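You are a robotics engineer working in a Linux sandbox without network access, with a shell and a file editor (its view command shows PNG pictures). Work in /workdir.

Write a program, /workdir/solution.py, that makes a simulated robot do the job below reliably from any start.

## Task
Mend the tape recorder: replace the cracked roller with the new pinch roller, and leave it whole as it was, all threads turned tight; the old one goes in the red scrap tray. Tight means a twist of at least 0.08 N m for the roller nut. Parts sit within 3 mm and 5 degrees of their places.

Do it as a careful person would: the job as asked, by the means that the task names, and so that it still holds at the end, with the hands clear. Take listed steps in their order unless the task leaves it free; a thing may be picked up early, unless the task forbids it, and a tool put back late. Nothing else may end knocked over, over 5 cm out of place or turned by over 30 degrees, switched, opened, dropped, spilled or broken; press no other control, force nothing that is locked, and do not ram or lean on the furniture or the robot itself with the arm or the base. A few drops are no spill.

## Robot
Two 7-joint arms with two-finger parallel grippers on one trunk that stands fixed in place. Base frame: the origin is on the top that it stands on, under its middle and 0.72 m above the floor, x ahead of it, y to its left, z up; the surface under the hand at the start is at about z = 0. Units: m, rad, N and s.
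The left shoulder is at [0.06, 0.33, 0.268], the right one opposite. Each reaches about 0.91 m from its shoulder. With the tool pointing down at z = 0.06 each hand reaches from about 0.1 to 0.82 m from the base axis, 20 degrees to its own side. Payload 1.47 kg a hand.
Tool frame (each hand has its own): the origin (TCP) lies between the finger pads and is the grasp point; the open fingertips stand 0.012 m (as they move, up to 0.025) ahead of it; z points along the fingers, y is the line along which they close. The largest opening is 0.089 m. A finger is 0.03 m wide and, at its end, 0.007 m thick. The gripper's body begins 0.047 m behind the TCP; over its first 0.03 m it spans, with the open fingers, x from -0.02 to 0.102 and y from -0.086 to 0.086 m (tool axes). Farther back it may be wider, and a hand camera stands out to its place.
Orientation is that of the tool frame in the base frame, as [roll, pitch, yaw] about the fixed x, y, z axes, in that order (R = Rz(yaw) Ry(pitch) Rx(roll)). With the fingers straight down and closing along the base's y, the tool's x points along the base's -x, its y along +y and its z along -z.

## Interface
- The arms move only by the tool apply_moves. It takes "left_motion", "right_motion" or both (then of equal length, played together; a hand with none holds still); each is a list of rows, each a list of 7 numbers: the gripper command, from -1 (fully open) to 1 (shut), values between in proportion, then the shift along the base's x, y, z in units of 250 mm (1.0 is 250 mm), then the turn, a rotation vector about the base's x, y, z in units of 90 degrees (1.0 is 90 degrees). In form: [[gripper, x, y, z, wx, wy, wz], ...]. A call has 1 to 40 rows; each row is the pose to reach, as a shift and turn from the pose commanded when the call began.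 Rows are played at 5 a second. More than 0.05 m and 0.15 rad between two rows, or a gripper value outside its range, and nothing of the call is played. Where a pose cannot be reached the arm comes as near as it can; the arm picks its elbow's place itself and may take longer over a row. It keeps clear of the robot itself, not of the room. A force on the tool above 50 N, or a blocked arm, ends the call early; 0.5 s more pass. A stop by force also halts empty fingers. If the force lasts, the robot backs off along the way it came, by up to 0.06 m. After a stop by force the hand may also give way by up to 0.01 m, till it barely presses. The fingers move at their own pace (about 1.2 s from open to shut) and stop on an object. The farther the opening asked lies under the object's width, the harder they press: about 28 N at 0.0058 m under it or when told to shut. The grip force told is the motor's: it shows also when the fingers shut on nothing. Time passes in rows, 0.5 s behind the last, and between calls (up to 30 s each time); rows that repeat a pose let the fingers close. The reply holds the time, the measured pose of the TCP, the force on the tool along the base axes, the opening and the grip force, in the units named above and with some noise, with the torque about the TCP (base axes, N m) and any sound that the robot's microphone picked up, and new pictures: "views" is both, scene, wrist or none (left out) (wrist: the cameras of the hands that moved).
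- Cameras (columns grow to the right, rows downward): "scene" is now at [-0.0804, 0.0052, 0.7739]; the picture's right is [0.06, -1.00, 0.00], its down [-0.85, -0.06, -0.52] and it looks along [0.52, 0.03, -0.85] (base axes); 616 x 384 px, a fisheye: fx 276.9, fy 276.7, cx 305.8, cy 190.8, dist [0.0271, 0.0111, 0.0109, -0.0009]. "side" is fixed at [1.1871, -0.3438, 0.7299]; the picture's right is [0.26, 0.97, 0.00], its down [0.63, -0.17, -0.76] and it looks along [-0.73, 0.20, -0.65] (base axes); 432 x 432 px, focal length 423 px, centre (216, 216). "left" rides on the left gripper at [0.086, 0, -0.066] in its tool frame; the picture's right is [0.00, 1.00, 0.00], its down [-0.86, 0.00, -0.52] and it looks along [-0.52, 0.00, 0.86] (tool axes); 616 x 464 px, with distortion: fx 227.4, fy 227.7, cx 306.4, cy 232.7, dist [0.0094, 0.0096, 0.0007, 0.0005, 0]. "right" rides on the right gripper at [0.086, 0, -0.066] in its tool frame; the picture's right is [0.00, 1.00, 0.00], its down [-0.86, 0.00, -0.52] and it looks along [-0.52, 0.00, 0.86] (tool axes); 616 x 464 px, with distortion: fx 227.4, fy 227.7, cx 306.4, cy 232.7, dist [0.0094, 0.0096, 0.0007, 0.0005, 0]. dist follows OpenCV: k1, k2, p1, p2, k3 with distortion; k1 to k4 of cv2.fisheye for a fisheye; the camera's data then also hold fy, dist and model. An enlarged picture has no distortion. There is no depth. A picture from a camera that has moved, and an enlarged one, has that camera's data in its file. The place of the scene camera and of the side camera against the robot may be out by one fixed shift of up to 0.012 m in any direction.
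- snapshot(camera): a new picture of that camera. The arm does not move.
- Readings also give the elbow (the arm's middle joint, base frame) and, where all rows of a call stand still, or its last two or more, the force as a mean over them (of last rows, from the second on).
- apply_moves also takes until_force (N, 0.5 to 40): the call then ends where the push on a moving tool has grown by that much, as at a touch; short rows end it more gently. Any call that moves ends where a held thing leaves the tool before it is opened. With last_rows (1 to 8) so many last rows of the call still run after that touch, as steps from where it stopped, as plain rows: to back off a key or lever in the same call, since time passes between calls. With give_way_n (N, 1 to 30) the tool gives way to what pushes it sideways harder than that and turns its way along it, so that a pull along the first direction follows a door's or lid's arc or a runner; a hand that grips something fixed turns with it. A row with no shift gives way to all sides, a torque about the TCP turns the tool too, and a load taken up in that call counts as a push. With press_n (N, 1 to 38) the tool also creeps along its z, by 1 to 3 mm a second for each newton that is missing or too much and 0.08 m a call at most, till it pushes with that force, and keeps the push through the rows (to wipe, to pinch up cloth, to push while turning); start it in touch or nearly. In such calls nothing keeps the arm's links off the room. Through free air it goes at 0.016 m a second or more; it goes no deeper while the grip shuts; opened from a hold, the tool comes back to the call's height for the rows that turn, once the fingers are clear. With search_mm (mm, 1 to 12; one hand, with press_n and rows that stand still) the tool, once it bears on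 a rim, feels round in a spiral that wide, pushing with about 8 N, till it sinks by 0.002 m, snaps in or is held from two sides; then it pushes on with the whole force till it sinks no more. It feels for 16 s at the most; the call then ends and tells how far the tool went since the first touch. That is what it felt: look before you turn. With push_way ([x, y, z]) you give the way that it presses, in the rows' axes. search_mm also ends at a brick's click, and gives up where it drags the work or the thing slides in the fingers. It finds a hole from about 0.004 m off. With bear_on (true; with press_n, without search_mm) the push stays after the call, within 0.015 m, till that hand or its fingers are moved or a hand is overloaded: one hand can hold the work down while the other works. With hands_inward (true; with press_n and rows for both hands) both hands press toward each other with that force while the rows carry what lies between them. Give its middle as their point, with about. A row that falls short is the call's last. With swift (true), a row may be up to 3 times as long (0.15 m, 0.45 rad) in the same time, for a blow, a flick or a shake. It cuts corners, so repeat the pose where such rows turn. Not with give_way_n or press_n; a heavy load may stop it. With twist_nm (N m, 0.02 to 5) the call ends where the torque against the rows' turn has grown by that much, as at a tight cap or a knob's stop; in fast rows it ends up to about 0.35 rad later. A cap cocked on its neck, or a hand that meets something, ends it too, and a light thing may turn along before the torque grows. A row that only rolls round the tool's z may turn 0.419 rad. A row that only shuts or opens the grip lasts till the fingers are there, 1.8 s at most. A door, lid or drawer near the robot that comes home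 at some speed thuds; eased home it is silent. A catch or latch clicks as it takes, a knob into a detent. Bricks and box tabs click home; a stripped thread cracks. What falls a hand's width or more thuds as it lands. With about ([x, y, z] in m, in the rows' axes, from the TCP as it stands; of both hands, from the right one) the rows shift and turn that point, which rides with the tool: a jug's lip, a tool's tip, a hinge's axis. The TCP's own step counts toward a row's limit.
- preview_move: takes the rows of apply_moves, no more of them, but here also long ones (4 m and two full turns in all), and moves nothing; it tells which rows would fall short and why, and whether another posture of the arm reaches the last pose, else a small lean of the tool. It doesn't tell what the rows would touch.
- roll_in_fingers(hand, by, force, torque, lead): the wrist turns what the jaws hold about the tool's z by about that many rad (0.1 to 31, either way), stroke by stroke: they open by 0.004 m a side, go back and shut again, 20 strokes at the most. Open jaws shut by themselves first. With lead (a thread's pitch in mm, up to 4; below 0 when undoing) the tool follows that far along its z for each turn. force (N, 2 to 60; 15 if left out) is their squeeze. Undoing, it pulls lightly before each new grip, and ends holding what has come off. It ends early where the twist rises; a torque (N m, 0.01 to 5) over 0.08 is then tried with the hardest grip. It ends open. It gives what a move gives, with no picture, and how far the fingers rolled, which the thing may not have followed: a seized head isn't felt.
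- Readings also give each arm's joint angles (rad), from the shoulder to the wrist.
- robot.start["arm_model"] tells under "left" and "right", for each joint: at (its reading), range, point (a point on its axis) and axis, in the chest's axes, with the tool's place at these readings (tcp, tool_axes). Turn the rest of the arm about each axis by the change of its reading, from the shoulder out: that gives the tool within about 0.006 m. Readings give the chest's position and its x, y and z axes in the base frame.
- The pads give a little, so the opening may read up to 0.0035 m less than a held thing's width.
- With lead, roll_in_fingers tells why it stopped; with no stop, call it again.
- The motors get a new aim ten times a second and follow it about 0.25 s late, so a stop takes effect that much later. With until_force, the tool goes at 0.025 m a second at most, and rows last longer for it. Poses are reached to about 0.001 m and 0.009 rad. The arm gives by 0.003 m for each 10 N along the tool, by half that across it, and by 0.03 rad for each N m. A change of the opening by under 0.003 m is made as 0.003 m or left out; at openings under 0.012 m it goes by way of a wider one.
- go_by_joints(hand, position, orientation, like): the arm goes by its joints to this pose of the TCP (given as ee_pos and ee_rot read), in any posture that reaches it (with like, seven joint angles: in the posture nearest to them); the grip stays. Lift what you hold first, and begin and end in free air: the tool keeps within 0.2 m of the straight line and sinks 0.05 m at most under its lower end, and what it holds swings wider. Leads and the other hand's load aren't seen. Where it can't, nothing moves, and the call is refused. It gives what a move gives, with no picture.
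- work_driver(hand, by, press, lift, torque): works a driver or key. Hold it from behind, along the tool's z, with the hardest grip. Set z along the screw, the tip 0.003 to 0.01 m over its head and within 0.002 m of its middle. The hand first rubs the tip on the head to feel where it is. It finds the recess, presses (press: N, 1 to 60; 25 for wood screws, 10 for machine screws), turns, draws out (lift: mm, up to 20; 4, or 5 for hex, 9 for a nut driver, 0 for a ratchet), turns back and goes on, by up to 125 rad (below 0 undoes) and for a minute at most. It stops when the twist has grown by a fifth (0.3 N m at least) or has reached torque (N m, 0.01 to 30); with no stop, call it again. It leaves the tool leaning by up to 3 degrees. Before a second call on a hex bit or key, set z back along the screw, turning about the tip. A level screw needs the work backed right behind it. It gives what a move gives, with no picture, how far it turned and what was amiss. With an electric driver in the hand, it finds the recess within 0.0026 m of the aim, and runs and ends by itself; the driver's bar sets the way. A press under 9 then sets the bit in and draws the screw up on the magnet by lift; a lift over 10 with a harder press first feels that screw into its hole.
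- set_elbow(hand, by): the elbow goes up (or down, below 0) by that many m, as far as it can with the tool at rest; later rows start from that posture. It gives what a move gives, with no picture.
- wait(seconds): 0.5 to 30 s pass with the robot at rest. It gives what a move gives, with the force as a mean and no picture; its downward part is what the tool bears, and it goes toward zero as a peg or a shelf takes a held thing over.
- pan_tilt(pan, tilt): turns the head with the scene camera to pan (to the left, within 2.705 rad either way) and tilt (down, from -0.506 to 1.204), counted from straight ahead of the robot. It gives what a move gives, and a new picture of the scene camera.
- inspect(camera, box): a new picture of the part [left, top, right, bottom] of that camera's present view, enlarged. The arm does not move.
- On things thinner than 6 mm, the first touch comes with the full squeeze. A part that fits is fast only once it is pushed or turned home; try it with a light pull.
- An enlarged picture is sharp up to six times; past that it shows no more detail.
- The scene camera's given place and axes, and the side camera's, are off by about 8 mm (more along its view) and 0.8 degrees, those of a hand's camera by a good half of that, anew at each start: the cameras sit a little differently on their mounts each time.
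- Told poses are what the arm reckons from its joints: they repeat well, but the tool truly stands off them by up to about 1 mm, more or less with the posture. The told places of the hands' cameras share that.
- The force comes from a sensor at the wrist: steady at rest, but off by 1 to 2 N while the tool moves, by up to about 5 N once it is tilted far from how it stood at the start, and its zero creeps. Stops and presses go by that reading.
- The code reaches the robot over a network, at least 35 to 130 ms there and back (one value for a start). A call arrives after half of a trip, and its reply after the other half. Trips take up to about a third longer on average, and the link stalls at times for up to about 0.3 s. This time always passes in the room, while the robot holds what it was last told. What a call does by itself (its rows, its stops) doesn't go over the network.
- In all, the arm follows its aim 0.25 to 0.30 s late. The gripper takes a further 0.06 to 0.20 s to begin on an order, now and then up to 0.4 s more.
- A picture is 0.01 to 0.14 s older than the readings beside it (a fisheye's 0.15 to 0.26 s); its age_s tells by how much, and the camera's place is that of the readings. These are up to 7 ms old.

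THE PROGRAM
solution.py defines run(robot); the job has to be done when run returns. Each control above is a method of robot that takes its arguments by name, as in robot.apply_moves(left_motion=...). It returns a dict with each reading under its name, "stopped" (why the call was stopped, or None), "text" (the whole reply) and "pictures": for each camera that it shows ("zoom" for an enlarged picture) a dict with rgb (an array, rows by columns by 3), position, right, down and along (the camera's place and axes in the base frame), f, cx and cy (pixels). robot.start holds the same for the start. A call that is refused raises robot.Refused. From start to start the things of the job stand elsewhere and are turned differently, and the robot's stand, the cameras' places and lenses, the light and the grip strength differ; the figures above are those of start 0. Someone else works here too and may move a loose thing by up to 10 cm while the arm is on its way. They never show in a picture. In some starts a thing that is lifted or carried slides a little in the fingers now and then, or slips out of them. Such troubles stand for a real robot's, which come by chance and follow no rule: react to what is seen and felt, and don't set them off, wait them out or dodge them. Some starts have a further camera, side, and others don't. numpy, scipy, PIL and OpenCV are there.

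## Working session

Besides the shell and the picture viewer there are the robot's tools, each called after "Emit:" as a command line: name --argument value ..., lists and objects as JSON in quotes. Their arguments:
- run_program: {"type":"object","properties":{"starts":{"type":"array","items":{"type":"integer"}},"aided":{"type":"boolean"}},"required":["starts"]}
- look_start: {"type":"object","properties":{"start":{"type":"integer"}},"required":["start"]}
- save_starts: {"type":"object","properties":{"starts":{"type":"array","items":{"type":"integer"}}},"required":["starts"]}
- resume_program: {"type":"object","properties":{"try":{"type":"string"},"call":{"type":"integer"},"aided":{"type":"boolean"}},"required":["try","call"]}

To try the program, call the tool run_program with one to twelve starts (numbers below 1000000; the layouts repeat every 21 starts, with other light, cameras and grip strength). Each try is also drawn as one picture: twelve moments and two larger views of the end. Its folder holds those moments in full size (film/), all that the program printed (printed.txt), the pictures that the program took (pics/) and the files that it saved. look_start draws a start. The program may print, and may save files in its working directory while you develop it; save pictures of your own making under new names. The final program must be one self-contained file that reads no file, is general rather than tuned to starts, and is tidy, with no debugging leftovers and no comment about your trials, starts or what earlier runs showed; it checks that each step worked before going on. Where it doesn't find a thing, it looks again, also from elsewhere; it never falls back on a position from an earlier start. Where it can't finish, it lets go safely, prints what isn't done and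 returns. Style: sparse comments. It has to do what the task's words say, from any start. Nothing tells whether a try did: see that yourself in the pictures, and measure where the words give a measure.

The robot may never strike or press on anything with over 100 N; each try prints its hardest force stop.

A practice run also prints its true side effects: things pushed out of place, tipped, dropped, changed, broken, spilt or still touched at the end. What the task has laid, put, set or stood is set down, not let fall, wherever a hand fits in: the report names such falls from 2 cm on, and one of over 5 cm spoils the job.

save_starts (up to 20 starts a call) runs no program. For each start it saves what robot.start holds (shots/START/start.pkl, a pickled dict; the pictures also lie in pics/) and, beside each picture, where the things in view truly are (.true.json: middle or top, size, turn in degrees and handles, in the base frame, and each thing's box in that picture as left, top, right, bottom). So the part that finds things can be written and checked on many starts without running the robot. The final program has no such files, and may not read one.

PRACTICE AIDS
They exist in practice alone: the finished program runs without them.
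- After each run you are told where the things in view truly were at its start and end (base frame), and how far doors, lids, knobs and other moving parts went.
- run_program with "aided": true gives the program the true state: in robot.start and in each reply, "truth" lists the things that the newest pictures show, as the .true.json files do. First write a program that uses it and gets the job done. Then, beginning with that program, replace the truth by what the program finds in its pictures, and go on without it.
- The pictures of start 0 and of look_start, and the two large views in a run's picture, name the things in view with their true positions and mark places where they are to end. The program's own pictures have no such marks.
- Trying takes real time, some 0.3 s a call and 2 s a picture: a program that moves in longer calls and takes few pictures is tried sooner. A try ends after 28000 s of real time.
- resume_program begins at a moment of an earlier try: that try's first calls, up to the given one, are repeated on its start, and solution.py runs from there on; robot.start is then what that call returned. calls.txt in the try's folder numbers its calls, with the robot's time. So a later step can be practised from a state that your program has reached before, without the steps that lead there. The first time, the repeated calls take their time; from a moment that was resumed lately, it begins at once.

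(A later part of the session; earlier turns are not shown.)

Emit:
run_program --starts '[726,1008,1009,1010,1011,1012,1013,1014,1015,1016,1017,1018]'

```text
start 726: the program ran to its end; ended at 573 s after 174 calls; force stops 0; side effects: none; picture: runs/038_start726/film.png
truly, at the start (base frame, m): tape recorder middle [0.553, -0.116, 0.061], turned 130.0 degrees; pinch roller middle [0.738, -0.241, 0.014], turned 130.0 degrees; head cover middle [0.597, -0.078, 0.101], turned 130.0 degrees; red scrap tray inside top [0.424, 0.097, 0.012], turned 130.0 degrees; red scrap tray middle [0.424, 0.097, 0.019], turned 130.0 degrees; repair board middle [0.553, -0.116, 0.004], turned 130.0 degrees; recorder leaflet middle [0.355, -0.505, 0.107], turned 120.0 degrees
truly, at the end (base frame, m): tape recorder middle [0.553, -0.116, 0.061], turned 130.0 degrees; pinch roller middle [0.576, -0.048, 0.095], turned -173.0 degrees; roller nut middle [0.577, -0.048, 0.108], turned 9.0 degrees; head cover middle [0.597, -0.078, 0.101], turned 130.0 degrees; cracked roller middle [0.427, 0.098, 0.018], turned 141.0 degrees; red scrap tray inside top [0.425, 0.097, 0.012], turned 130.0 degrees; recorder leaflet middle [0.355, -0.505, 0.107], turned 120.0 degrees
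done: find the tape recorder
done: take the head cover off
done: take the roller nut off
done: put the cracked roller in the scrap tray
done: fit the new roller
the nut stands a twist of 0.25 N m
done: screw the roller nut tight
done: press the head cover on

start 1008: the program ran to its end; ended at 588 s after 172 calls; force stops 0; side effects: none; picture: runs/038_start1008/film.png
truly, at the start (base frame, m): tape recorder middle [0.513, -0.146, 0.061], turned 140.0 degrees; pinch roller middle [0.716, -0.238, 0.014], turned 140.0 degrees; head cover middle [0.55, -0.102, 0.101], turned 140.0 degrees; red scrap tray inside top [0.35, 0.042, 0.012], turned 140.0 degrees; red scrap tray middle [0.35, 0.042, 0.019], turned 140.0 degrees; recorder leaflet middle [0.391, -0.496, 0.107], turned 134.0 degrees; repair board middle [0.513, -0.146, 0.004], turned 140.0 degrees
truly, at the end (base frame, m): tape recorder middle [0.513, -0.146, 0.061], turned 140.0 degrees; pinch roller middle [0.525, -0.075, 0.095], turned -170.0 degrees; roller nut middle [0.525, -0.075, 0.108], turned 13.0 degrees; head cover middle [0.55, -0.102, 0.101], turned 140.0 degrees; cracked roller middle [0.352, 0.043, 0.018], turned 161.0 degrees; red scrap tray inside top [0.35, 0.042, 0.012], turned 140.0 degrees; recorder leaflet middle [0.391, -0.496, 0.107], turned 134.0 degrees
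done: find the tape recorder
done: take the head cover off
done: take the roller nut off
done: put the cracked roller in the scrap tray
done: fit the new roller
the nut stands a twist of 0.21 N m
done: screw the roller nut tight
done: press the head cover on

start 1009: the program ran to its end; ended at 716 s after 192 calls; force stops 0; side effects: none; picture: runs/038_start1009/film.png
truly, at the start (base frame, m): tape recorder middle [0.466, 0.133, 0.061], turned 174.0 degrees; pinch roller middle [0.686, 0.172, 0.014], turned 174.0 degrees; head cover middle [0.472, 0.191, 0.101], turned 174.0 degrees; red scrap tray inside top [0.226, 0.197, 0.012], turned 174.0 degrees; red scrap tray middle [0.226, 0.197, 0.019], turned 174.0 degrees; repair board middle [0.466, 0.133, 0.004], turned 174.0 degrees; recorder leaflet middle [0.579, -0.248, 0.107], turned 163.0 degrees
truly, at the end (base frame, m): tape recorder middle [0.466, 0.133, 0.061], turned 174.0 degrees; pinch roller middle [0.436, 0.198, 0.095], turned 109.0 degrees; roller nut middle [0.436, 0.198, 0.108], turned -89.0 degrees; head cover middle [0.472, 0.191, 0.101], turned 174.0 degrees; cracked roller middle [0.228, 0.196, 0.018], turned 155.0 degrees; red scrap tray inside top [0.227, 0.197, 0.012], turned 174.0 degrees; recorder leaflet middle [0.579, -0.248, 0.107], turned 163.0 degrees; red scrap tray middle [0.227, 0.197, 0.019], turned 174.0 degrees
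done: find the tape recorder
done: take the head cover off
setback: the roller nut slipped out of the fingers
done: take the roller nut off
done: put the cracked roller in the scrap tray
done: fit the new roller
the nut stands a twist of 0.26 N m
done: screw the roller nut tight
done: press the head cover on

start 1010: the program ran to its end; ended at 618 s after 192 calls; force stops 0; side effects: none; picture: runs/038_start1010/film.png
truly, at the start (base frame, m): tape recorder middle [0.514, 0.065, 0.061], turned -176.0 degrees; pinch roller middle [0.725, 0.139, 0.014], turned -176.0 degrees; head cover middle [0.511, 0.123, 0.101], turned -176.0 degrees; red scrap tray inside top [0.267, 0.088, 0.012], turned -176.0 degrees; red scrap tray middle [0.267, 0.088, 0.019], turned -176.0 degrees; repair board middle [0.514, 0.065, 0.004], turned -176.0 degrees; recorder leaflet middle [0.658, -0.232, 0.107], turned 180.0 degrees
truly, at the end (base frame, m): tape recorder middle [0.514, 0.065, 0.061], turned -176.0 degrees; pinch roller middle [0.474, 0.124, 0.095], turned 121.0 degrees; roller nut middle [0.474, 0.124, 0.108], turned 27.0 degrees; head cover middle [0.511, 0.123, 0.101], turned -176.0 degrees; cracked roller middle [0.269, 0.087, 0.018], turned 170.0 degrees; red scrap tray inside top [0.267, 0.088, 0.012], turned -176.0 degrees
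done: find the tape recorder
done: take the head cover off
done: take the roller nut off
done: put the cracked roller in the scrap tray
done: fit the new roller
the nut stands a twist of 0.22 N m
done: screw the roller nut tight
done: press the head cover on

start 1011: the program ran to its end; ended at 645 s after 198 calls; force stops 0; side effects: none; picture: runs/038_start1011/film.png
truly, at the start (base frame, m): tape recorder middle [0.476, 0.01, 0.061], turned 168.0 degrees; pinch roller middle [0.699, 0.024, 0.014], turned 168.0 degrees; head cover middle [0.488, 0.067, 0.101], turned 168.0 degrees; red scrap tray inside top [0.245, 0.1, 0.012], turned 168.0 degrees; red scrap tray middle [0.245, 0.1, 0.019], turned 168.0 degrees; repair board middle [0.476, 0.01, 0.004], turned 168.0 degrees
truly, at the end (base frame, m): tape recorder middle [0.477, 0.01, 0.061], turned 168.0 degrees; pinch roller middle [0.454, 0.078, 0.095], turned 105.0 degrees; roller nut middle [0.454, 0.078, 0.108], turned 45.0 degrees; head cover middle [0.489, 0.067, 0.101], turned 168.0 degrees; cracked roller middle [0.247, 0.1, 0.018], turned 156.0 degrees; red scrap tray inside top [0.245, 0.1, 0.012], turned 168.0 degrees
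done: find the tape recorder
done: take the head cover off
done: take the roller nut off
done: put the cracked roller in the scrap tray
done: fit the new roller
the nut stands a twist of 0.23 N m
done: screw the roller nut tight
done: press the head cover on

start 1012: the program ran to its end; ended at 600 s after 195 calls; force stops 0; side effects: none; picture: runs/038_start1012/film.png
truly, at the start (base frame, m): tape recorder middle [0.517, 0.001, 0.061], turned -174.0 degrees; pinch roller middle [0.725, 0.082, 0.014], turned -174.0 degrees; head cover middle [0.511, 0.059, 0.101], turned -174.0 degrees; red scrap tray inside top [0.269, 0.017, 0.012], turned -174.0 degrees; red scrap tray middle [0.269, 0.017, 0.019], turned -174.0 degrees; repair board middle [0.517, 0.001, 0.004], turned -174.0 degrees; recorder leaflet middle [0.653, -0.301, 0.107], turned -178.0 degrees
truly, at the end (base frame, m): tape recorder middle [0.517, 0.001, 0.061], turned -174.0 degrees; pinch roller middle [0.475, 0.059, 0.095], turned 124.0 degrees; roller nut middle [0.475, 0.06, 0.108], turned 41.0 degrees; head cover middle [0.511, 0.059, 0.101], turned -175.0 degrees; cracked roller middle [0.27, 0.017, 0.018], turned 177.0 degrees; red scrap tray inside top [0.269, 0.017, 0.012], turned -174.0 degrees
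done: find the tape recorder
done: take the head cover off
done: take the roller nut off
done: put the cracked roller in the scrap tray
done: fit the new roller
the nut stands a twist of 0.22 N m
done: screw the roller nut tight
done: press the head cover on

start 1013: the program ran to its end; ended at 597 s after 174 calls; force stops 0; side effects: none; picture: runs/038_start1013/film.png
truly, at the start (base frame, m): tape recorder middle [0.432, -0.169, 0.061], turned 151.0 degrees; pinch roller middle [0.649, -0.223, 0.014], turned 151.0 degrees; head cover middle [0.46, -0.119, 0.101], turned 151.0 degrees; red scrap tray inside top [0.238, -0.014, 0.012], turned 151.0 degrees; red scrap tray middle [0.238, -0.014, 0.019], turned 151.0 degrees; repair board middle [0.432, -0.169, 0.004], turned 151.0 degrees
truly, at the end (base frame, m): tape recorder middle [0.432, -0.169, 0.061], turned 151.0 degrees; pinch roller middle [0.431, -0.098, 0.095], turned -148.0 degrees; roller nut middle [0.431, -0.097, 0.108], turned 160.0 degrees; head cover middle [0.461, -0.119, 0.101], turned 151.0 degrees; cracked roller middle [0.241, -0.013, 0.018], turned 166.0 degrees; red scrap tray inside top [0.238, -0.014, 0.012], turned 151.0 degrees; recorder leaflet middle [0.27, -0.559, 0.107], turned 142.0 degrees
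done: find the tape recorder
done: take the head cover off
done: take the roller nut off
done: put the cracked roller in the scrap tray
done: fit the new roller
the nut stands a twist of 0.22 N m
done: screw the roller nut tight
done: press the head cover on

start 1014: the program ran to its end; ended at 601 s after 173 calls; force stops 0; side effects: none; picture: runs/038_start1014/film.png
truly, at the start (base frame, m): tape recorder middle [0.451, 0.066, 0.061], turned 169.0 degrees; pinch roller middle [0.674, 0.084, 0.014], turned 169.0 degrees; head cover middle [0.463, 0.123, 0.101], turned 169.0 degrees; red scrap tray inside top [0.219, 0.153, 0.012], turned 169.0 degrees; repair board middle [0.451, 0.066, 0.004], turned 169.0 degrees; recorder leaflet middle [0.668, -0.236, 0.107], turned -175.0 degrees; red scrap tray middle [0.219, 0.153, 0.019], turned 169.0 degrees
truly, at the end (base frame, m): tape recorder middle [0.451, 0.066, 0.061], turned 169.0 degrees; pinch roller middle [0.428, 0.134, 0.095], turned 113.0 degrees; roller nut middle [0.428, 0.134, 0.108], turned -1.0 degrees; head cover middle [0.463, 0.123, 0.101], turned 169.0 degrees; cracked roller middle [0.221, 0.153, 0.018], turned 158.0 degrees; red scrap tray inside top [0.219, 0.153, 0.012], turned 169.0 degrees
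done: find the tape recorder
done: take the head cover off
done: take the roller nut off
done: put the cracked roller in the scrap tray
done: fit the new roller
the nut stands a twist of 0.23 N m
done: screw the roller nut tight
done: press the head cover on

start 1015: the program ran to its end; ended at 575 s after 176 calls; force stops 0; side effects: none; picture: runs/038_start1015/film.png
truly, at the start (base frame, m): tape recorder middle [0.412, -0.008, 0.061], turned 168.0 degrees; pinch roller middle [0.635, 0.006, 0.014], turned 168.0 degrees; head cover middle [0.424, 0.048, 0.101], turned 168.0 degrees; red scrap tray inside top [0.181, 0.081, 0.012], turned 168.0 degrees; repair board middle [0.412, -0.008, 0.004], turned 168.0 degrees
truly, at the end (base frame, m): tape recorder middle [0.412, -0.008, 0.061], turned 168.0 degrees; pinch roller middle [0.39, 0.06, 0.095], turned -144.0 degrees; roller nut middle [0.39, 0.06, 0.108], turned 46.0 degrees; head cover middle [0.424, 0.048, 0.101], turned 168.0 degrees; cracked roller middle [0.181, 0.084, 0.018], turned -174.0 degrees; red scrap tray inside top [0.181, 0.081, 0.012], turned 168.0 degrees
done: find the tape recorder
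done: take the head cover off
done: take the roller nut off
done: put the cracked roller in the scrap tray
done: fit the new roller
the nut stands a twist of 0.21 N m
done: screw the roller nut tight
done: press the head cover on

start 1016: the program ran to its end; ended at 608 s after 182 calls; force stops 0; side effects: none; picture: runs/038_start1016/film.png
truly, at the start (base frame, m): tape recorder middle [0.413, -0.157, 0.061], turned 141.0 degrees; pinch roller middle [0.618, -0.245, 0.014], turned 141.0 degrees; head cover middle [0.449, -0.112, 0.101], turned 141.0 degrees; red scrap tray inside top [0.247, 0.028, 0.012], turned 141.0 degrees; recorder leaflet middle [0.304, -0.49, 0.107], turned 118.0 degrees; repair board middle [0.413, -0.157, 0.004], turned 141.0 degrees; red scrap tray middle [0.247, 0.028, 0.019], turned 141.0 degrees
truly, at the end (base frame, m): tape recorder middle [0.413, -0.157, 0.061], turned 141.0 degrees; pinch roller middle [0.424, -0.086, 0.095], turned 171.0 degrees; roller nut middle [0.424, -0.086, 0.108], turned 159.0 degrees; head cover middle [0.449, -0.112, 0.101], turned 141.0 degrees; cracked roller middle [0.25, 0.033, 0.018], turned 163.0 degrees; red scrap tray inside top [0.247, 0.028, 0.012], turned 141.0 degrees; recorder leaflet middle [0.304, -0.49, 0.107], turned 118.0 degrees
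done: find the tape recorder
done: take the head cover off
done: take the roller nut off
done: put the cracked roller in the scrap tray
done: fit the new roller
the nut stands a twist of 0.22 N m
done: screw the roller nut tight
done: press the head cover on

start 1017: the program ran to its end; ended at 579 s after 172 calls; force stops 0; side effects: none; picture: runs/038_start1017/film.png
truly, at the start (base frame, m): tape recorder middle [0.506, 0.083, 0.061], turned 156.0 degrees; pinch roller middle [0.728, 0.052, 0.014], turned 156.0 degrees; head cover middle [0.53, 0.136, 0.101], turned 156.0 degrees; red scrap tray inside top [0.298, 0.218, 0.012], turned 156.0 degrees; red scrap tray middle [0.298, 0.218, 0.019], turned 156.0 degrees; repair board middle [0.506, 0.083, 0.004], turned 156.0 degrees
truly, at the end (base frame, m): tape recorder middle [0.507, 0.083, 0.061], turned 156.0 degrees; pinch roller middle [0.499, 0.155, 0.095], turned -122.0 degrees; roller nut middle [0.499, 0.155, 0.108], turned 151.0 degrees; head cover middle [0.53, 0.136, 0.101], turned 156.0 degrees; cracked roller middle [0.301, 0.218, 0.018], turned 6.0 degrees; red scrap tray inside top [0.298, 0.218, 0.012], turned 156.0 degrees; red scrap tray middle [0.298, 0.218, 0.019], turned 156.0 degrees
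done: find the tape recorder
done: take the head cover off
done: take the roller nut off
done: put the cracked roller in the scrap tray
done: fit the new roller
the nut stands a twist of 0.24 N m
done: screw the roller nut tight
done: press the head cover on

start 1018: the program ran to its end; ended at 610 s after 192 calls; force stops 0; side effects: none; picture: runs/038_start1018/film.png
truly, at the start (base frame, m): tape recorder middle [0.465, 0.051, 0.061], turned -178.0 degrees; pinch roller middle [0.679, 0.117, 0.014], turned -178.0 degrees; head cover middle [0.464, 0.109, 0.101], turned -178.0 degrees; red scrap tray inside top [0.219, 0.084, 0.012], turned -178.0 degrees; red scrap tray middle [0.219, 0.084, 0.019], turned -178.0 degrees; repair board middle [0.465, 0.051, 0.004], turned -178.0 degrees
truly, at the end (base frame, m): tape recorder middle [0.466, 0.051, 0.061], turned -178.0 degrees; pinch roller middle [0.428, 0.112, 0.095], turned 116.0 degrees; roller nut middle [0.428, 0.112, 0.108], turned 13.0 degrees; head cover middle [0.464, 0.109, 0.101], turned -178.0 degrees; cracked roller middle [0.222, 0.082, 0.018], turned 168.0 degrees; red scrap tray inside top [0.22, 0.084, 0.012], turned -178.0 degrees
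done: find the tape recorder
done: take the head cover off
done: take the roller nut off
done: put the cracked roller in the scrap tray
done: fit the new roller
the nut stands a twist of 0.24 N m
done: screw the roller nut tight
done: press the head cover on
```

Emit:
run_program --starts '[1019,1020,1021,1022,1023,1024,1025,1026,1027,1028,2111,3162]'

```text
start 1019: the program ran to its end; ended at 610 s after 174 calls; force stops 0; side effects: none; picture: runs/039_start1019/film.png
truly, at the start (base frame, m): tape recorder middle [0.379, 0.05, 0.061], turned 47.0 degrees; pinch roller middle [0.277, -0.149, 0.014], turned 47.0 degrees; head cover middle [0.422, 0.011, 0.101], turned 47.0 degrees; red scrap tray inside top [0.574, 0.203, 0.012], turned 47.0 degrees; repair board middle [0.379, 0.05, 0.004], turned 47.0 degrees; red scrap tray middle [0.574, 0.203, 0.019], turned 47.0 degrees
truly, at the end (base frame, m): tape recorder middle [0.379, 0.05, 0.061], turned 47.0 degrees; pinch roller middle [0.449, 0.035, 0.095], turned 94.0 degrees; roller nut middle [0.449, 0.034, 0.108], turned 35.0 degrees; head cover middle [0.422, 0.011, 0.101], turned 47.0 degrees; cracked roller middle [0.576, 0.202, 0.018], turned 50.0 degrees; red scrap tray inside top [0.574, 0.203, 0.012], turned 47.0 degrees
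done: find the tape recorder
done: take the head cover off
done: take the roller nut off
done: put the cracked roller in the scrap tray
done: fit the new roller
the nut stands a twist of 0.22 N m
done: screw the roller nut tight
done: press the head cover on

start 1020: the program ran to its end; ended at 594 s after 186 calls; force stops 0; side effects: none; picture: runs/039_start1020/film.png
truly, at the start (base frame, m): tape recorder middle [0.553, -0.116, 0.061], turned 130.0 degrees; pinch roller middle [0.738, -0.241, 0.014], turned 130.0 degrees; head cover middle [0.597, -0.078, 0.101], turned 130.0 degrees; red scrap tray inside top [0.424, 0.097, 0.012], turned 130.0 degrees; red scrap tray middle [0.424, 0.097, 0.019], turned 130.0 degrees
truly, at the end (base frame, m): tape recorder middle [0.553, -0.116, 0.061], turned 130.0 degrees; pinch roller middle [0.577, -0.048, 0.095], turned -170.0 degrees; roller nut middle [0.577, -0.048, 0.108], turned 7.0 degrees; head cover middle [0.597, -0.078, 0.101], turned 130.0 degrees; cracked roller middle [0.427, 0.098, 0.018], turned 140.0 degrees; red scrap tray inside top [0.425, 0.097, 0.012], turned 130.0 degrees; recorder leaflet middle [0.355, -0.505, 0.107], turned 120.0 degrees
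done: find the tape recorder
done: take the head cover off
done: take the roller nut off
done: put the cracked roller in the scrap tray
done: fit the new roller
the nut stands a twist of 0.23 N m
done: screw the roller nut tight
done: press the head cover on

start 1021: the program ran to its end; ended at 632 s after 182 calls; force stops 0; side effects: none; picture: runs/039_start1021/film.png
truly, at the start (base frame, m): tape recorder middle [0.507, 0.002, 0.061], turned 170.0 degrees; pinch roller middle [0.729, 0.025, 0.014], turned 170.0 degrees; head cover middle [0.517, 0.059, 0.101], turned 170.0 degrees; red scrap tray inside top [0.272, 0.083, 0.012], turned 170.0 degrees; red scrap tray middle [0.272, 0.083, 0.019], turned 170.0 degrees; repair board middle [0.507, 0.002, 0.004], turned 170.0 degrees
truly, at the end (base frame, m): tape recorder middle [0.507, 0.003, 0.061], turned 170.0 degrees; pinch roller middle [0.482, 0.07, 0.095], turned 93.0 degrees; roller nut middle [0.482, 0.07, 0.108], turned -145.0 degrees; head cover middle [0.517, 0.06, 0.101], turned 170.0 degrees; cracked roller middle [0.273, 0.08, 0.018], turned 161.0 degrees; red scrap tray inside top [0.272, 0.084, 0.012], turned 170.0 degrees
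done: find the tape recorder
done: take the head cover off
done: take the roller nut off
done: put the cracked roller in the scrap tray
done: fit the new roller
the nut stands a twist of 0.22 N m
done: screw the roller nut tight
done: press the head cover on

start 1022: the program ran to its end; ended at 580 s after 173 calls; force stops 0; side effects: none; picture: runs/039_start1022/film.png
truly, at the start (base frame, m): tape recorder middle [0.513, -0.018, 0.061], turned -172.0 degrees; pinch roller middle [0.717, 0.072, 0.014], turned -172.0 degrees; head cover middle [0.504, 0.04, 0.101], turned -172.0 degrees; red scrap tray inside top [0.264, -0.013, 0.012], turned -172.0 degrees; red scrap tray middle [0.264, -0.013, 0.019], turned -172.0 degrees; repair board middle [0.513, -0.018, 0.004], turned -172.0 degrees
truly, at the end (base frame, m): tape recorder middle [0.513, -0.018, 0.061], turned -172.0 degrees; pinch roller middle [0.468, 0.038, 0.095], turned 121.0 degrees; roller nut middle [0.468, 0.038, 0.108], turned 25.0 degrees; head cover middle [0.505, 0.039, 0.101], turned -172.0 degrees; cracked roller middle [0.267, -0.015, 0.018], turned -180.0 degrees; red scrap tray inside top [0.265, -0.013, 0.012], turned -172.0 degrees
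done: find the tape recorder
done: take the head cover off
done: take the roller nut off
done: put the cracked roller in the scrap tray
done: fit the new roller
the nut stands a twist of 0.22 N m
done: screw the roller nut tight
done: press the head cover on

start 1023: the program ran to its end; ended at 611 s after 176 calls; force stops 0; side effects: none; picture: runs/039_start1023/film.png
truly, at the start (base frame, m): tape recorder middle [0.444, 0.104, 0.061], turned -174.0 degrees; pinch roller middle [0.652, 0.185, 0.014], turned -174.0 degrees; head cover middle [0.438, 0.162, 0.101], turned -174.0 degrees; red scrap tray inside top [0.196, 0.119, 0.012], turned -174.0 degrees; repair board middle [0.444, 0.104, 0.004], turned -174.0 degrees; recorder leaflet middle [0.653, -0.265, 0.107], turned -173.0 degrees; red scrap tray middle [0.196, 0.119, 0.019], turned -174.0 degrees
truly, at the end (base frame, m): tape recorder middle [0.444, 0.104, 0.061], turned -174.0 degrees; pinch roller middle [0.401, 0.162, 0.095], turned 117.0 degrees; roller nut middle [0.402, 0.162, 0.108], turned 12.0 degrees; head cover middle [0.438, 0.162, 0.101], turned -174.0 degrees; cracked roller middle [0.199, 0.116, 0.018], turned 171.0 degrees; red scrap tray inside top [0.196, 0.119, 0.012], turned -174.0 degrees
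done: find the tape recorder
done: take the head cover off
done: take the roller nut off
done: put the cracked roller in the scrap tray
done: fit the new roller
the nut stands a twist of 0.23 N m
done: screw the roller nut tight
done: press the head cover on

start 1024: the program ran to its end; ended at 613 s after 189 calls; force stops 0; side effects: none; picture: runs/039_start1024/film.png
truly, at the start (base frame, m): tape recorder middle [0.442, 0.135, 0.061], turned -178.0 degrees; pinch roller middle [0.654, 0.204, 0.014], turned -178.0 degrees; head cover middle [0.44, 0.193, 0.101], turned -178.0 degrees; red scrap tray inside top [0.196, 0.165, 0.012], turned -178.0 degrees; repair board middle [0.442, 0.135, 0.004], turned -178.0 degrees; red scrap tray middle [0.196, 0.165, 0.019], turned -178.0 degrees
truly, at the end (base frame, m): tape recorder middle [0.442, 0.135, 0.061], turned -178.0 degrees; pinch roller middle [0.403, 0.196, 0.095], turned 62.0 degrees; roller nut middle [0.404, 0.195, 0.108], turned 169.0 degrees; head cover middle [0.44, 0.193, 0.101], turned -178.0 degrees; cracked roller middle [0.198, 0.161, 0.018], turned 169.0 degrees; red scrap tray inside top [0.196, 0.165, 0.012], turned -178.0 degrees
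truly, parts that move: white carton left bottom flap turns from 90 (shut) to 0 (open) degrees: 0 at the start, 0 to 0 on the way, 0 at the end; white carton front bottom flap turns from 90 (shut) to 0 (open) degrees: 0 at the start, 0 to 0 on the way, 0 at the end; white carton back bottom flap turns from 90 (shut) to 0 (open) degrees: 0 at the start, 0 to 0 on the way, 0 at the end
done: find the tape recorder
done: take the head cover off
done: take the roller nut off
done: put the cracked roller in the scrap tray
setback: the new roller slipped out of the fingers
done: fit the new roller
the nut stands a twist of 0.21 N m
done: screw the roller nut tight
done: press the head cover on

start 1025: the program ran to its end; ended at 592 s after 172 calls; force stops 0; side effects: none; picture: runs/039_start1025/film.png
truly, at the start (base frame, m): tape recorder middle [0.492, 0.084, 0.061], turned 165.0 degrees; pinch roller middle [0.715, 0.085, 0.014], turned 165.0 degrees; head cover middle [0.507, 0.14, 0.101], turned 165.0 degrees; red scrap tray inside top [0.266, 0.187, 0.012], turned 165.0 degrees; red scrap tray middle [0.266, 0.187, 0.019], turned 165.0 degrees; repair board middle [0.492, 0.084, 0.004], turned 165.0 degrees
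truly, at the end (base frame, m): tape recorder middle [0.492, 0.084, 0.061], turned 165.0 degrees; pinch roller middle [0.474, 0.153, 0.095], turned 105.0 degrees; roller nut middle [0.474, 0.153, 0.108], turned 140.0 degrees; head cover middle [0.507, 0.14, 0.101], turned 165.0 degrees; cracked roller middle [0.268, 0.186, 0.018], turned 149.0 degrees; red scrap tray inside top [0.266, 0.186, 0.012], turned 165.0 degrees; red scrap tray middle [0.266, 0.186, 0.019], turned 165.0 degrees
done: find the tape recorder
done: take the head cover off
done: take the roller nut off
done: put the cracked roller in the scrap tray
done: fit the new roller
the nut stands a twist of 0.22 N m
done: screw the roller nut tight
done: press the head cover on

start 1026: the program ran to its end; ended at 604 s after 173 calls; force stops 0; side effects: none; picture: runs/039_start1026/film.png
truly, at the start (base frame, m): tape recorder middle [0.408, -0.149, 0.061], turned 140.0 degrees; pinch roller middle [0.611, -0.242, 0.014], turned 140.0 degrees; head cover middle [0.446, -0.104, 0.101], turned 140.0 degrees; red scrap tray inside top [0.248, 0.041, 0.012], turned 140.0 degrees; red scrap tray middle [0.248, 0.041, 0.019], turned 140.0 degrees; repair board middle [0.408, -0.149, 0.004], turned 140.0 degrees; recorder leaflet middle [0.295, -0.461, 0.107], turned 119.0 degrees
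truly, at the end (base frame, m): tape recorder middle [0.409, -0.148, 0.061], turned 140.0 degrees; pinch roller middle [0.421, -0.078, 0.095], turned -170.0 degrees; roller nut middle [0.421, -0.078, 0.108], turned 158.0 degrees; head cover middle [0.446, -0.104, 0.101], turned 140.0 degrees; cracked roller middle [0.247, 0.041, 0.018], turned 158.0 degrees; red scrap tray inside top [0.248, 0.041, 0.012], turned 140.0 degrees; recorder leaflet middle [0.295, -0.461, 0.107], turned 119.0 degrees
done: find the tape recorder
done: take the head cover off
done: take the roller nut off
done: put the cracked roller in the scrap tray
done: fit the new roller
the nut stands a twist of 0.22 N m
done: screw the roller nut tight
done: press the head cover on

start 1027: the program ran to its end; ended at 602 s after 171 calls; force stops 0; side effects: none; picture: runs/039_start1027/film.png
truly, at the start (base frame, m): tape recorder middle [0.485, 0.128, 0.061], turned 175.0 degrees; pinch roller middle [0.704, 0.171, 0.014], turned 175.0 degrees; head cover middle [0.489, 0.186, 0.101], turned 175.0 degrees; red scrap tray inside top [0.244, 0.187, 0.012], turned 175.0 degrees; repair board middle [0.485, 0.128, 0.004], turned 175.0 degrees; red scrap tray middle [0.244, 0.187, 0.019], turned 175.0 degrees; recorder leaflet middle [0.694, -0.26, 0.107], turned 160.0 degrees
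truly, at the end (base frame, m): tape recorder middle [0.485, 0.128, 0.061], turned 175.0 degrees; pinch roller middle [0.454, 0.192, 0.095], turned 111.0 degrees; roller nut middle [0.454, 0.193, 0.108], turned 5.0 degrees; head cover middle [0.49, 0.186, 0.101], turned 175.0 degrees; cracked roller middle [0.247, 0.187, 0.018], turned 160.0 degrees; red scrap tray inside top [0.244, 0.187, 0.012], turned 175.0 degrees; red scrap tray middle [0.244, 0.187, 0.019], turned 175.0 degrees
done: find the tape recorder
done: take the head cover off
done: take the roller nut off
done: put the cracked roller in the scrap tray
done: fit the new roller
the nut stands a twist of 0.21 N m
done: screw the roller nut tight
done: press the head cover on

start 1028: the program ran to its end; ended at 623 s after 180 calls; force stops 0; side effects: none; picture: runs/039_start1028/film.png
truly, at the start (base frame, m): tape recorder middle [0.471, 0.081, 0.061], turned 171.0 degrees; pinch roller middle [0.693, 0.107, 0.014], turned 171.0 degrees; head cover middle [0.48, 0.138, 0.101], turned 171.0 degrees; red scrap tray inside top [0.235, 0.157, 0.012], turned 171.0 degrees; repair board middle [0.471, 0.081, 0.004], turned 171.0 degrees; red scrap tray middle [0.235, 0.157, 0.019], turned 171.0 degrees
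truly, at the end (base frame, m): tape recorder middle [0.471, 0.081, 0.061], turned 171.0 degrees; pinch roller middle [0.445, 0.147, 0.095], turned 112.0 degrees; roller nut middle [0.445, 0.147, 0.108], turned -8.0 degrees; head cover middle [0.48, 0.138, 0.101], turned 171.0 degrees; cracked roller middle [0.237, 0.154, 0.018], turned 164.0 degrees; red scrap tray inside top [0.235, 0.157, 0.012], turned 171.0 degrees
done: find the tape recorder
done: take the head cover off
done: take the roller nut off
done: put the cracked roller in the scrap tray
setback: the new roller slipped out of the fingers
done: fit the new roller
the nut stands a twist of 0.24 N m
done: screw the roller nut tight
done: press the head cover on

start 2111: the program ran to its end; ended at 598 s after 167 calls; force stops 0; side effects: none; picture: runs/039_start2111/film.png
truly, at the start (base frame, m): tape recorder middle [0.379, 0.05, 0.061], turned 47.0 degrees; pinch roller middle [0.277, -0.149, 0.014], turned 47.0 degrees; head cover middle [0.422, 0.011, 0.101], turned 47.0 degrees; red scrap tray inside top [0.574, 0.203, 0.012], turned 47.0 degrees; repair board middle [0.379, 0.05, 0.004], turned 47.0 degrees; red scrap tray middle [0.574, 0.203, 0.019], turned 47.0 degrees
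truly, at the end (base frame, m): tape recorder middle [0.379, 0.05, 0.061], turned 47.0 degrees; pinch roller middle [0.449, 0.035, 0.095], turned 103.0 degrees; roller nut middle [0.449, 0.035, 0.108], turned 60.0 degrees; head cover middle [0.422, 0.011, 0.101], turned 47.0 degrees; cracked roller middle [0.573, 0.203, 0.018], turned 47.0 degrees; red scrap tray inside top [0.574, 0.203, 0.012], turned 47.0 degrees
truly, parts that move: white carton left bottom flap turns from 90 (shut) to 0 (open) degrees: 0 at the start, 0 to 0 on the way, 0 at the end; white carton back bottom flap turns from 90 (shut) to 0 (open) degrees: 0 at the start, 0 to 0 on the way, 0 at the end; white carton front bottom flap turns from 90 (shut) to 0 (open) degrees: 0 at the start, 0 to 0 on the way, 0 at the end
done: find the tape recorder
done: take the head cover off
done: take the roller nut off
done: put the cracked roller in the scrap tray
done: fit the new roller
the nut stands a twist of 0.24 N m
done: screw the roller nut tight
done: press the head cover on

start 3162: the program ran to its end; ended at 608 s after 198 calls; force stops 0; side effects: none; picture: runs/039_start3162/film.png
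truly, at the start (base frame, m): tape recorder middle [0.553, -0.116, 0.061], turned 130.0 degrees; pinch roller middle [0.738, -0.241, 0.014], turned 130.0 degrees; head cover middle [0.597, -0.078, 0.101], turned 130.0 degrees; red scrap tray inside top [0.424, 0.097, 0.012], turned 130.0 degrees; red scrap tray middle [0.424, 0.097, 0.019], turned 130.0 degrees; repair board middle [0.553, -0.116, 0.004], turned 130.0 degrees; recorder leaflet middle [0.355, -0.505, 0.107], turned 120.0 degrees
truly, at the end (base frame, m): tape recorder middle [0.553, -0.116, 0.061], turned 130.0 degrees; pinch roller middle [0.576, -0.048, 0.095], turned 178.0 degrees; roller nut middle [0.577, -0.048, 0.108], turned 26.0 degrees; head cover middle [0.597, -0.078, 0.101], turned 130.0 degrees; cracked roller middle [0.427, 0.097, 0.018], turned 141.0 degrees; red scrap tray inside top [0.425, 0.097, 0.012], turned 130.0 degrees; recorder leaflet middle [0.355, -0.505, 0.107], turned 120.0 degrees
done: find the tape recorder
done: take the head cover off
done: take the roller nut off
done: put the cracked roller in the scrap tray
done: fit the new roller
the nut stands a twist of 0.22 N m
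done: screw the roller nut tight
done: press the head cover on
```

```bash
cd /workdir && cmp solution.py dev/final_038.py && echo same && wc -l solution.py && python3 -m py_compile solution.py && echo compiles && grep -nE "open\(|truth|pickle|imwrite|\.save\(|TODO|DEBUG" solution.py; ls runs | tail -14; ls runs/039_start3162
```

```text
same
1204 solution.py
compiles
038_start1018
038_start726
039_start1019
039_start1020
039_start1021
039_start1022
039_start1023
039_start1024
039_start1025
039_start1026
039_start1027
039_start1028
039_start2111
039_start3162
calls.txt
film
film.png
pics
printed.txt
solution.py
```

View /workdir/runs/039_start3162/film.png

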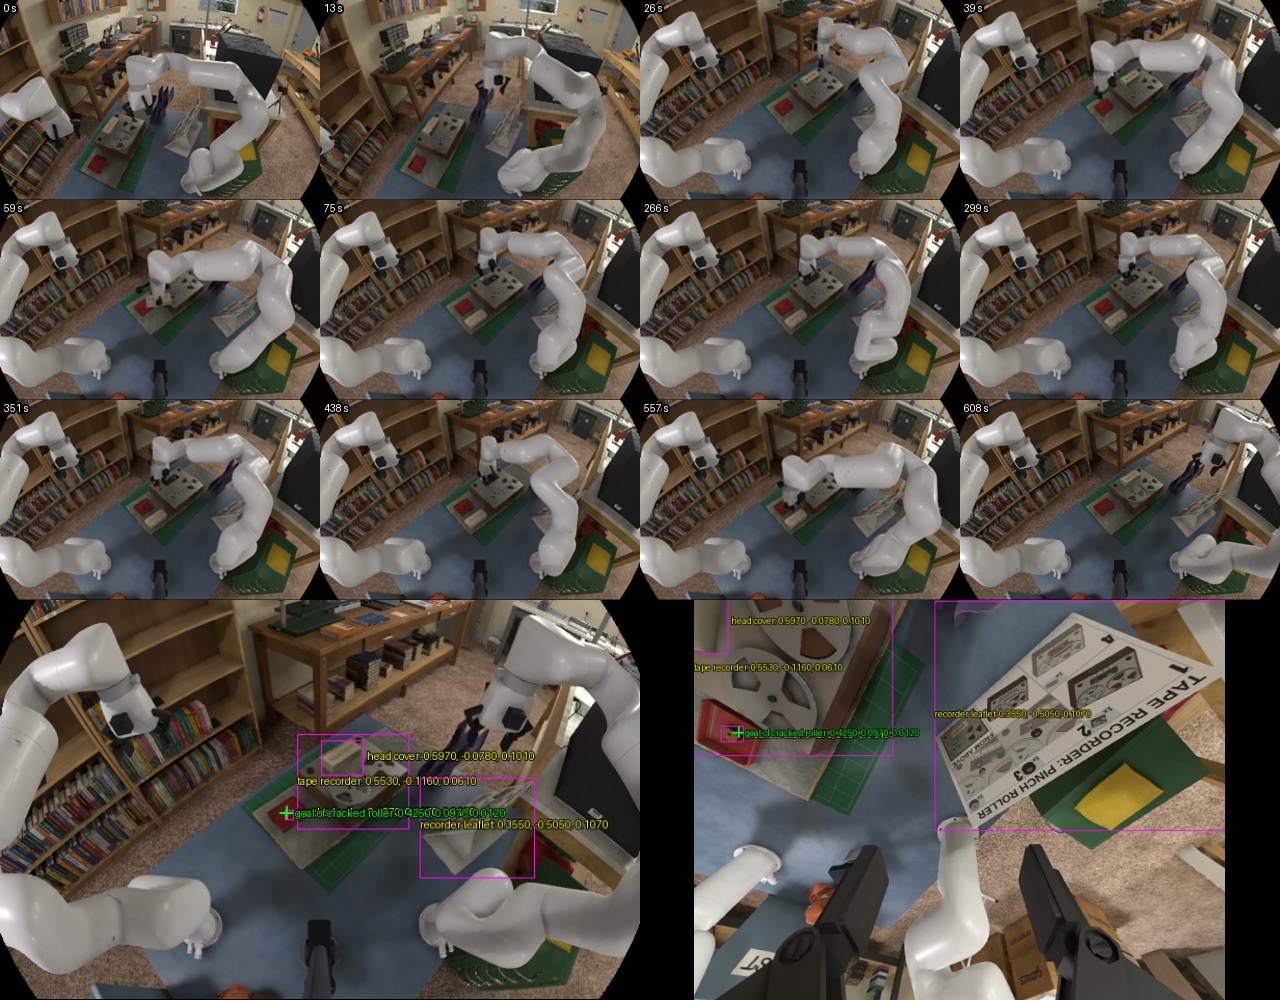

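```bash
cd /workdir && for d in runs/038_* runs/039_*; do cmp -s $d/solution.py solution.py && s=same || s=DIFF; echo "$d $s :: $(grep -c 'NOT DONE' $d/printed.txt) :: $(tail -1 $d/printed.txt | cut -c1-140)"; done; echo; grep -iE "slip|left the|lost|drop" runs/038_*/printed.txt runs/039_*/printed.txt | cut -c1-200
```

```text
runs/038_start1008 same :: 0 :: done: press the head cover on
runs/038_start1009 same :: 0 :: done: press the head cover on
runs/038_start1010 same :: 0 :: done: press the head cover on
runs/038_start1011 same :: 0 :: done: press the head cover on
runs/038_start1012 same :: 0 :: done: press the head cover on
runs/038_start1013 same :: 0 :: done: press the head cover on
runs/038_start1014 same :: 0 :: done: press the head cover on
runs/038_start1015 same :: 0 :: done: press the head cover on
runs/038_start1016 same :: 0 :: done: press the head cover on
runs/038_start1017 same :: 0 :: done: press the head cover on
runs/038_start1018 same :: 0 :: done: press the head cover on
runs/038_start726 same :: 0 :: done: press the head cover on
runs/039_start1019 same :: 0 :: done: press the head cover on
runs/039_start1020 same :: 0 :: done: press the head cover on
runs/039_start1021 same :: 0 :: done: press the head cover on
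runs/039_start1022 same :: 0 :: done: press the head cover on
runs/039_start1023 same :: 0 :: done: press the head cover on
runs/039_start1024 same :: 0 :: done: press the head cover on
runs/039_start1025 same :: 0 :: done: press the head cover on
runs/039_start1026 same :: 0 :: done: press the head cover on
runs/039_start1027 same :: 0 :: done: press the head cover on
runs/039_start1028 same :: 0 :: done: press the head cover on
runs/039_start2111 same :: 0 :: done: press the head cover on
runs/039_start3162 same :: 0 :: done: press the head cover on

runs/038_start1009/printed.txt:setback: the roller nut slipped out of the fingers
runs/039_start1024/printed.txt:setback: the new roller slipped out of the fingers
runs/039_start1028/printed.txt:setback: the new roller slipped out of the fingers
```

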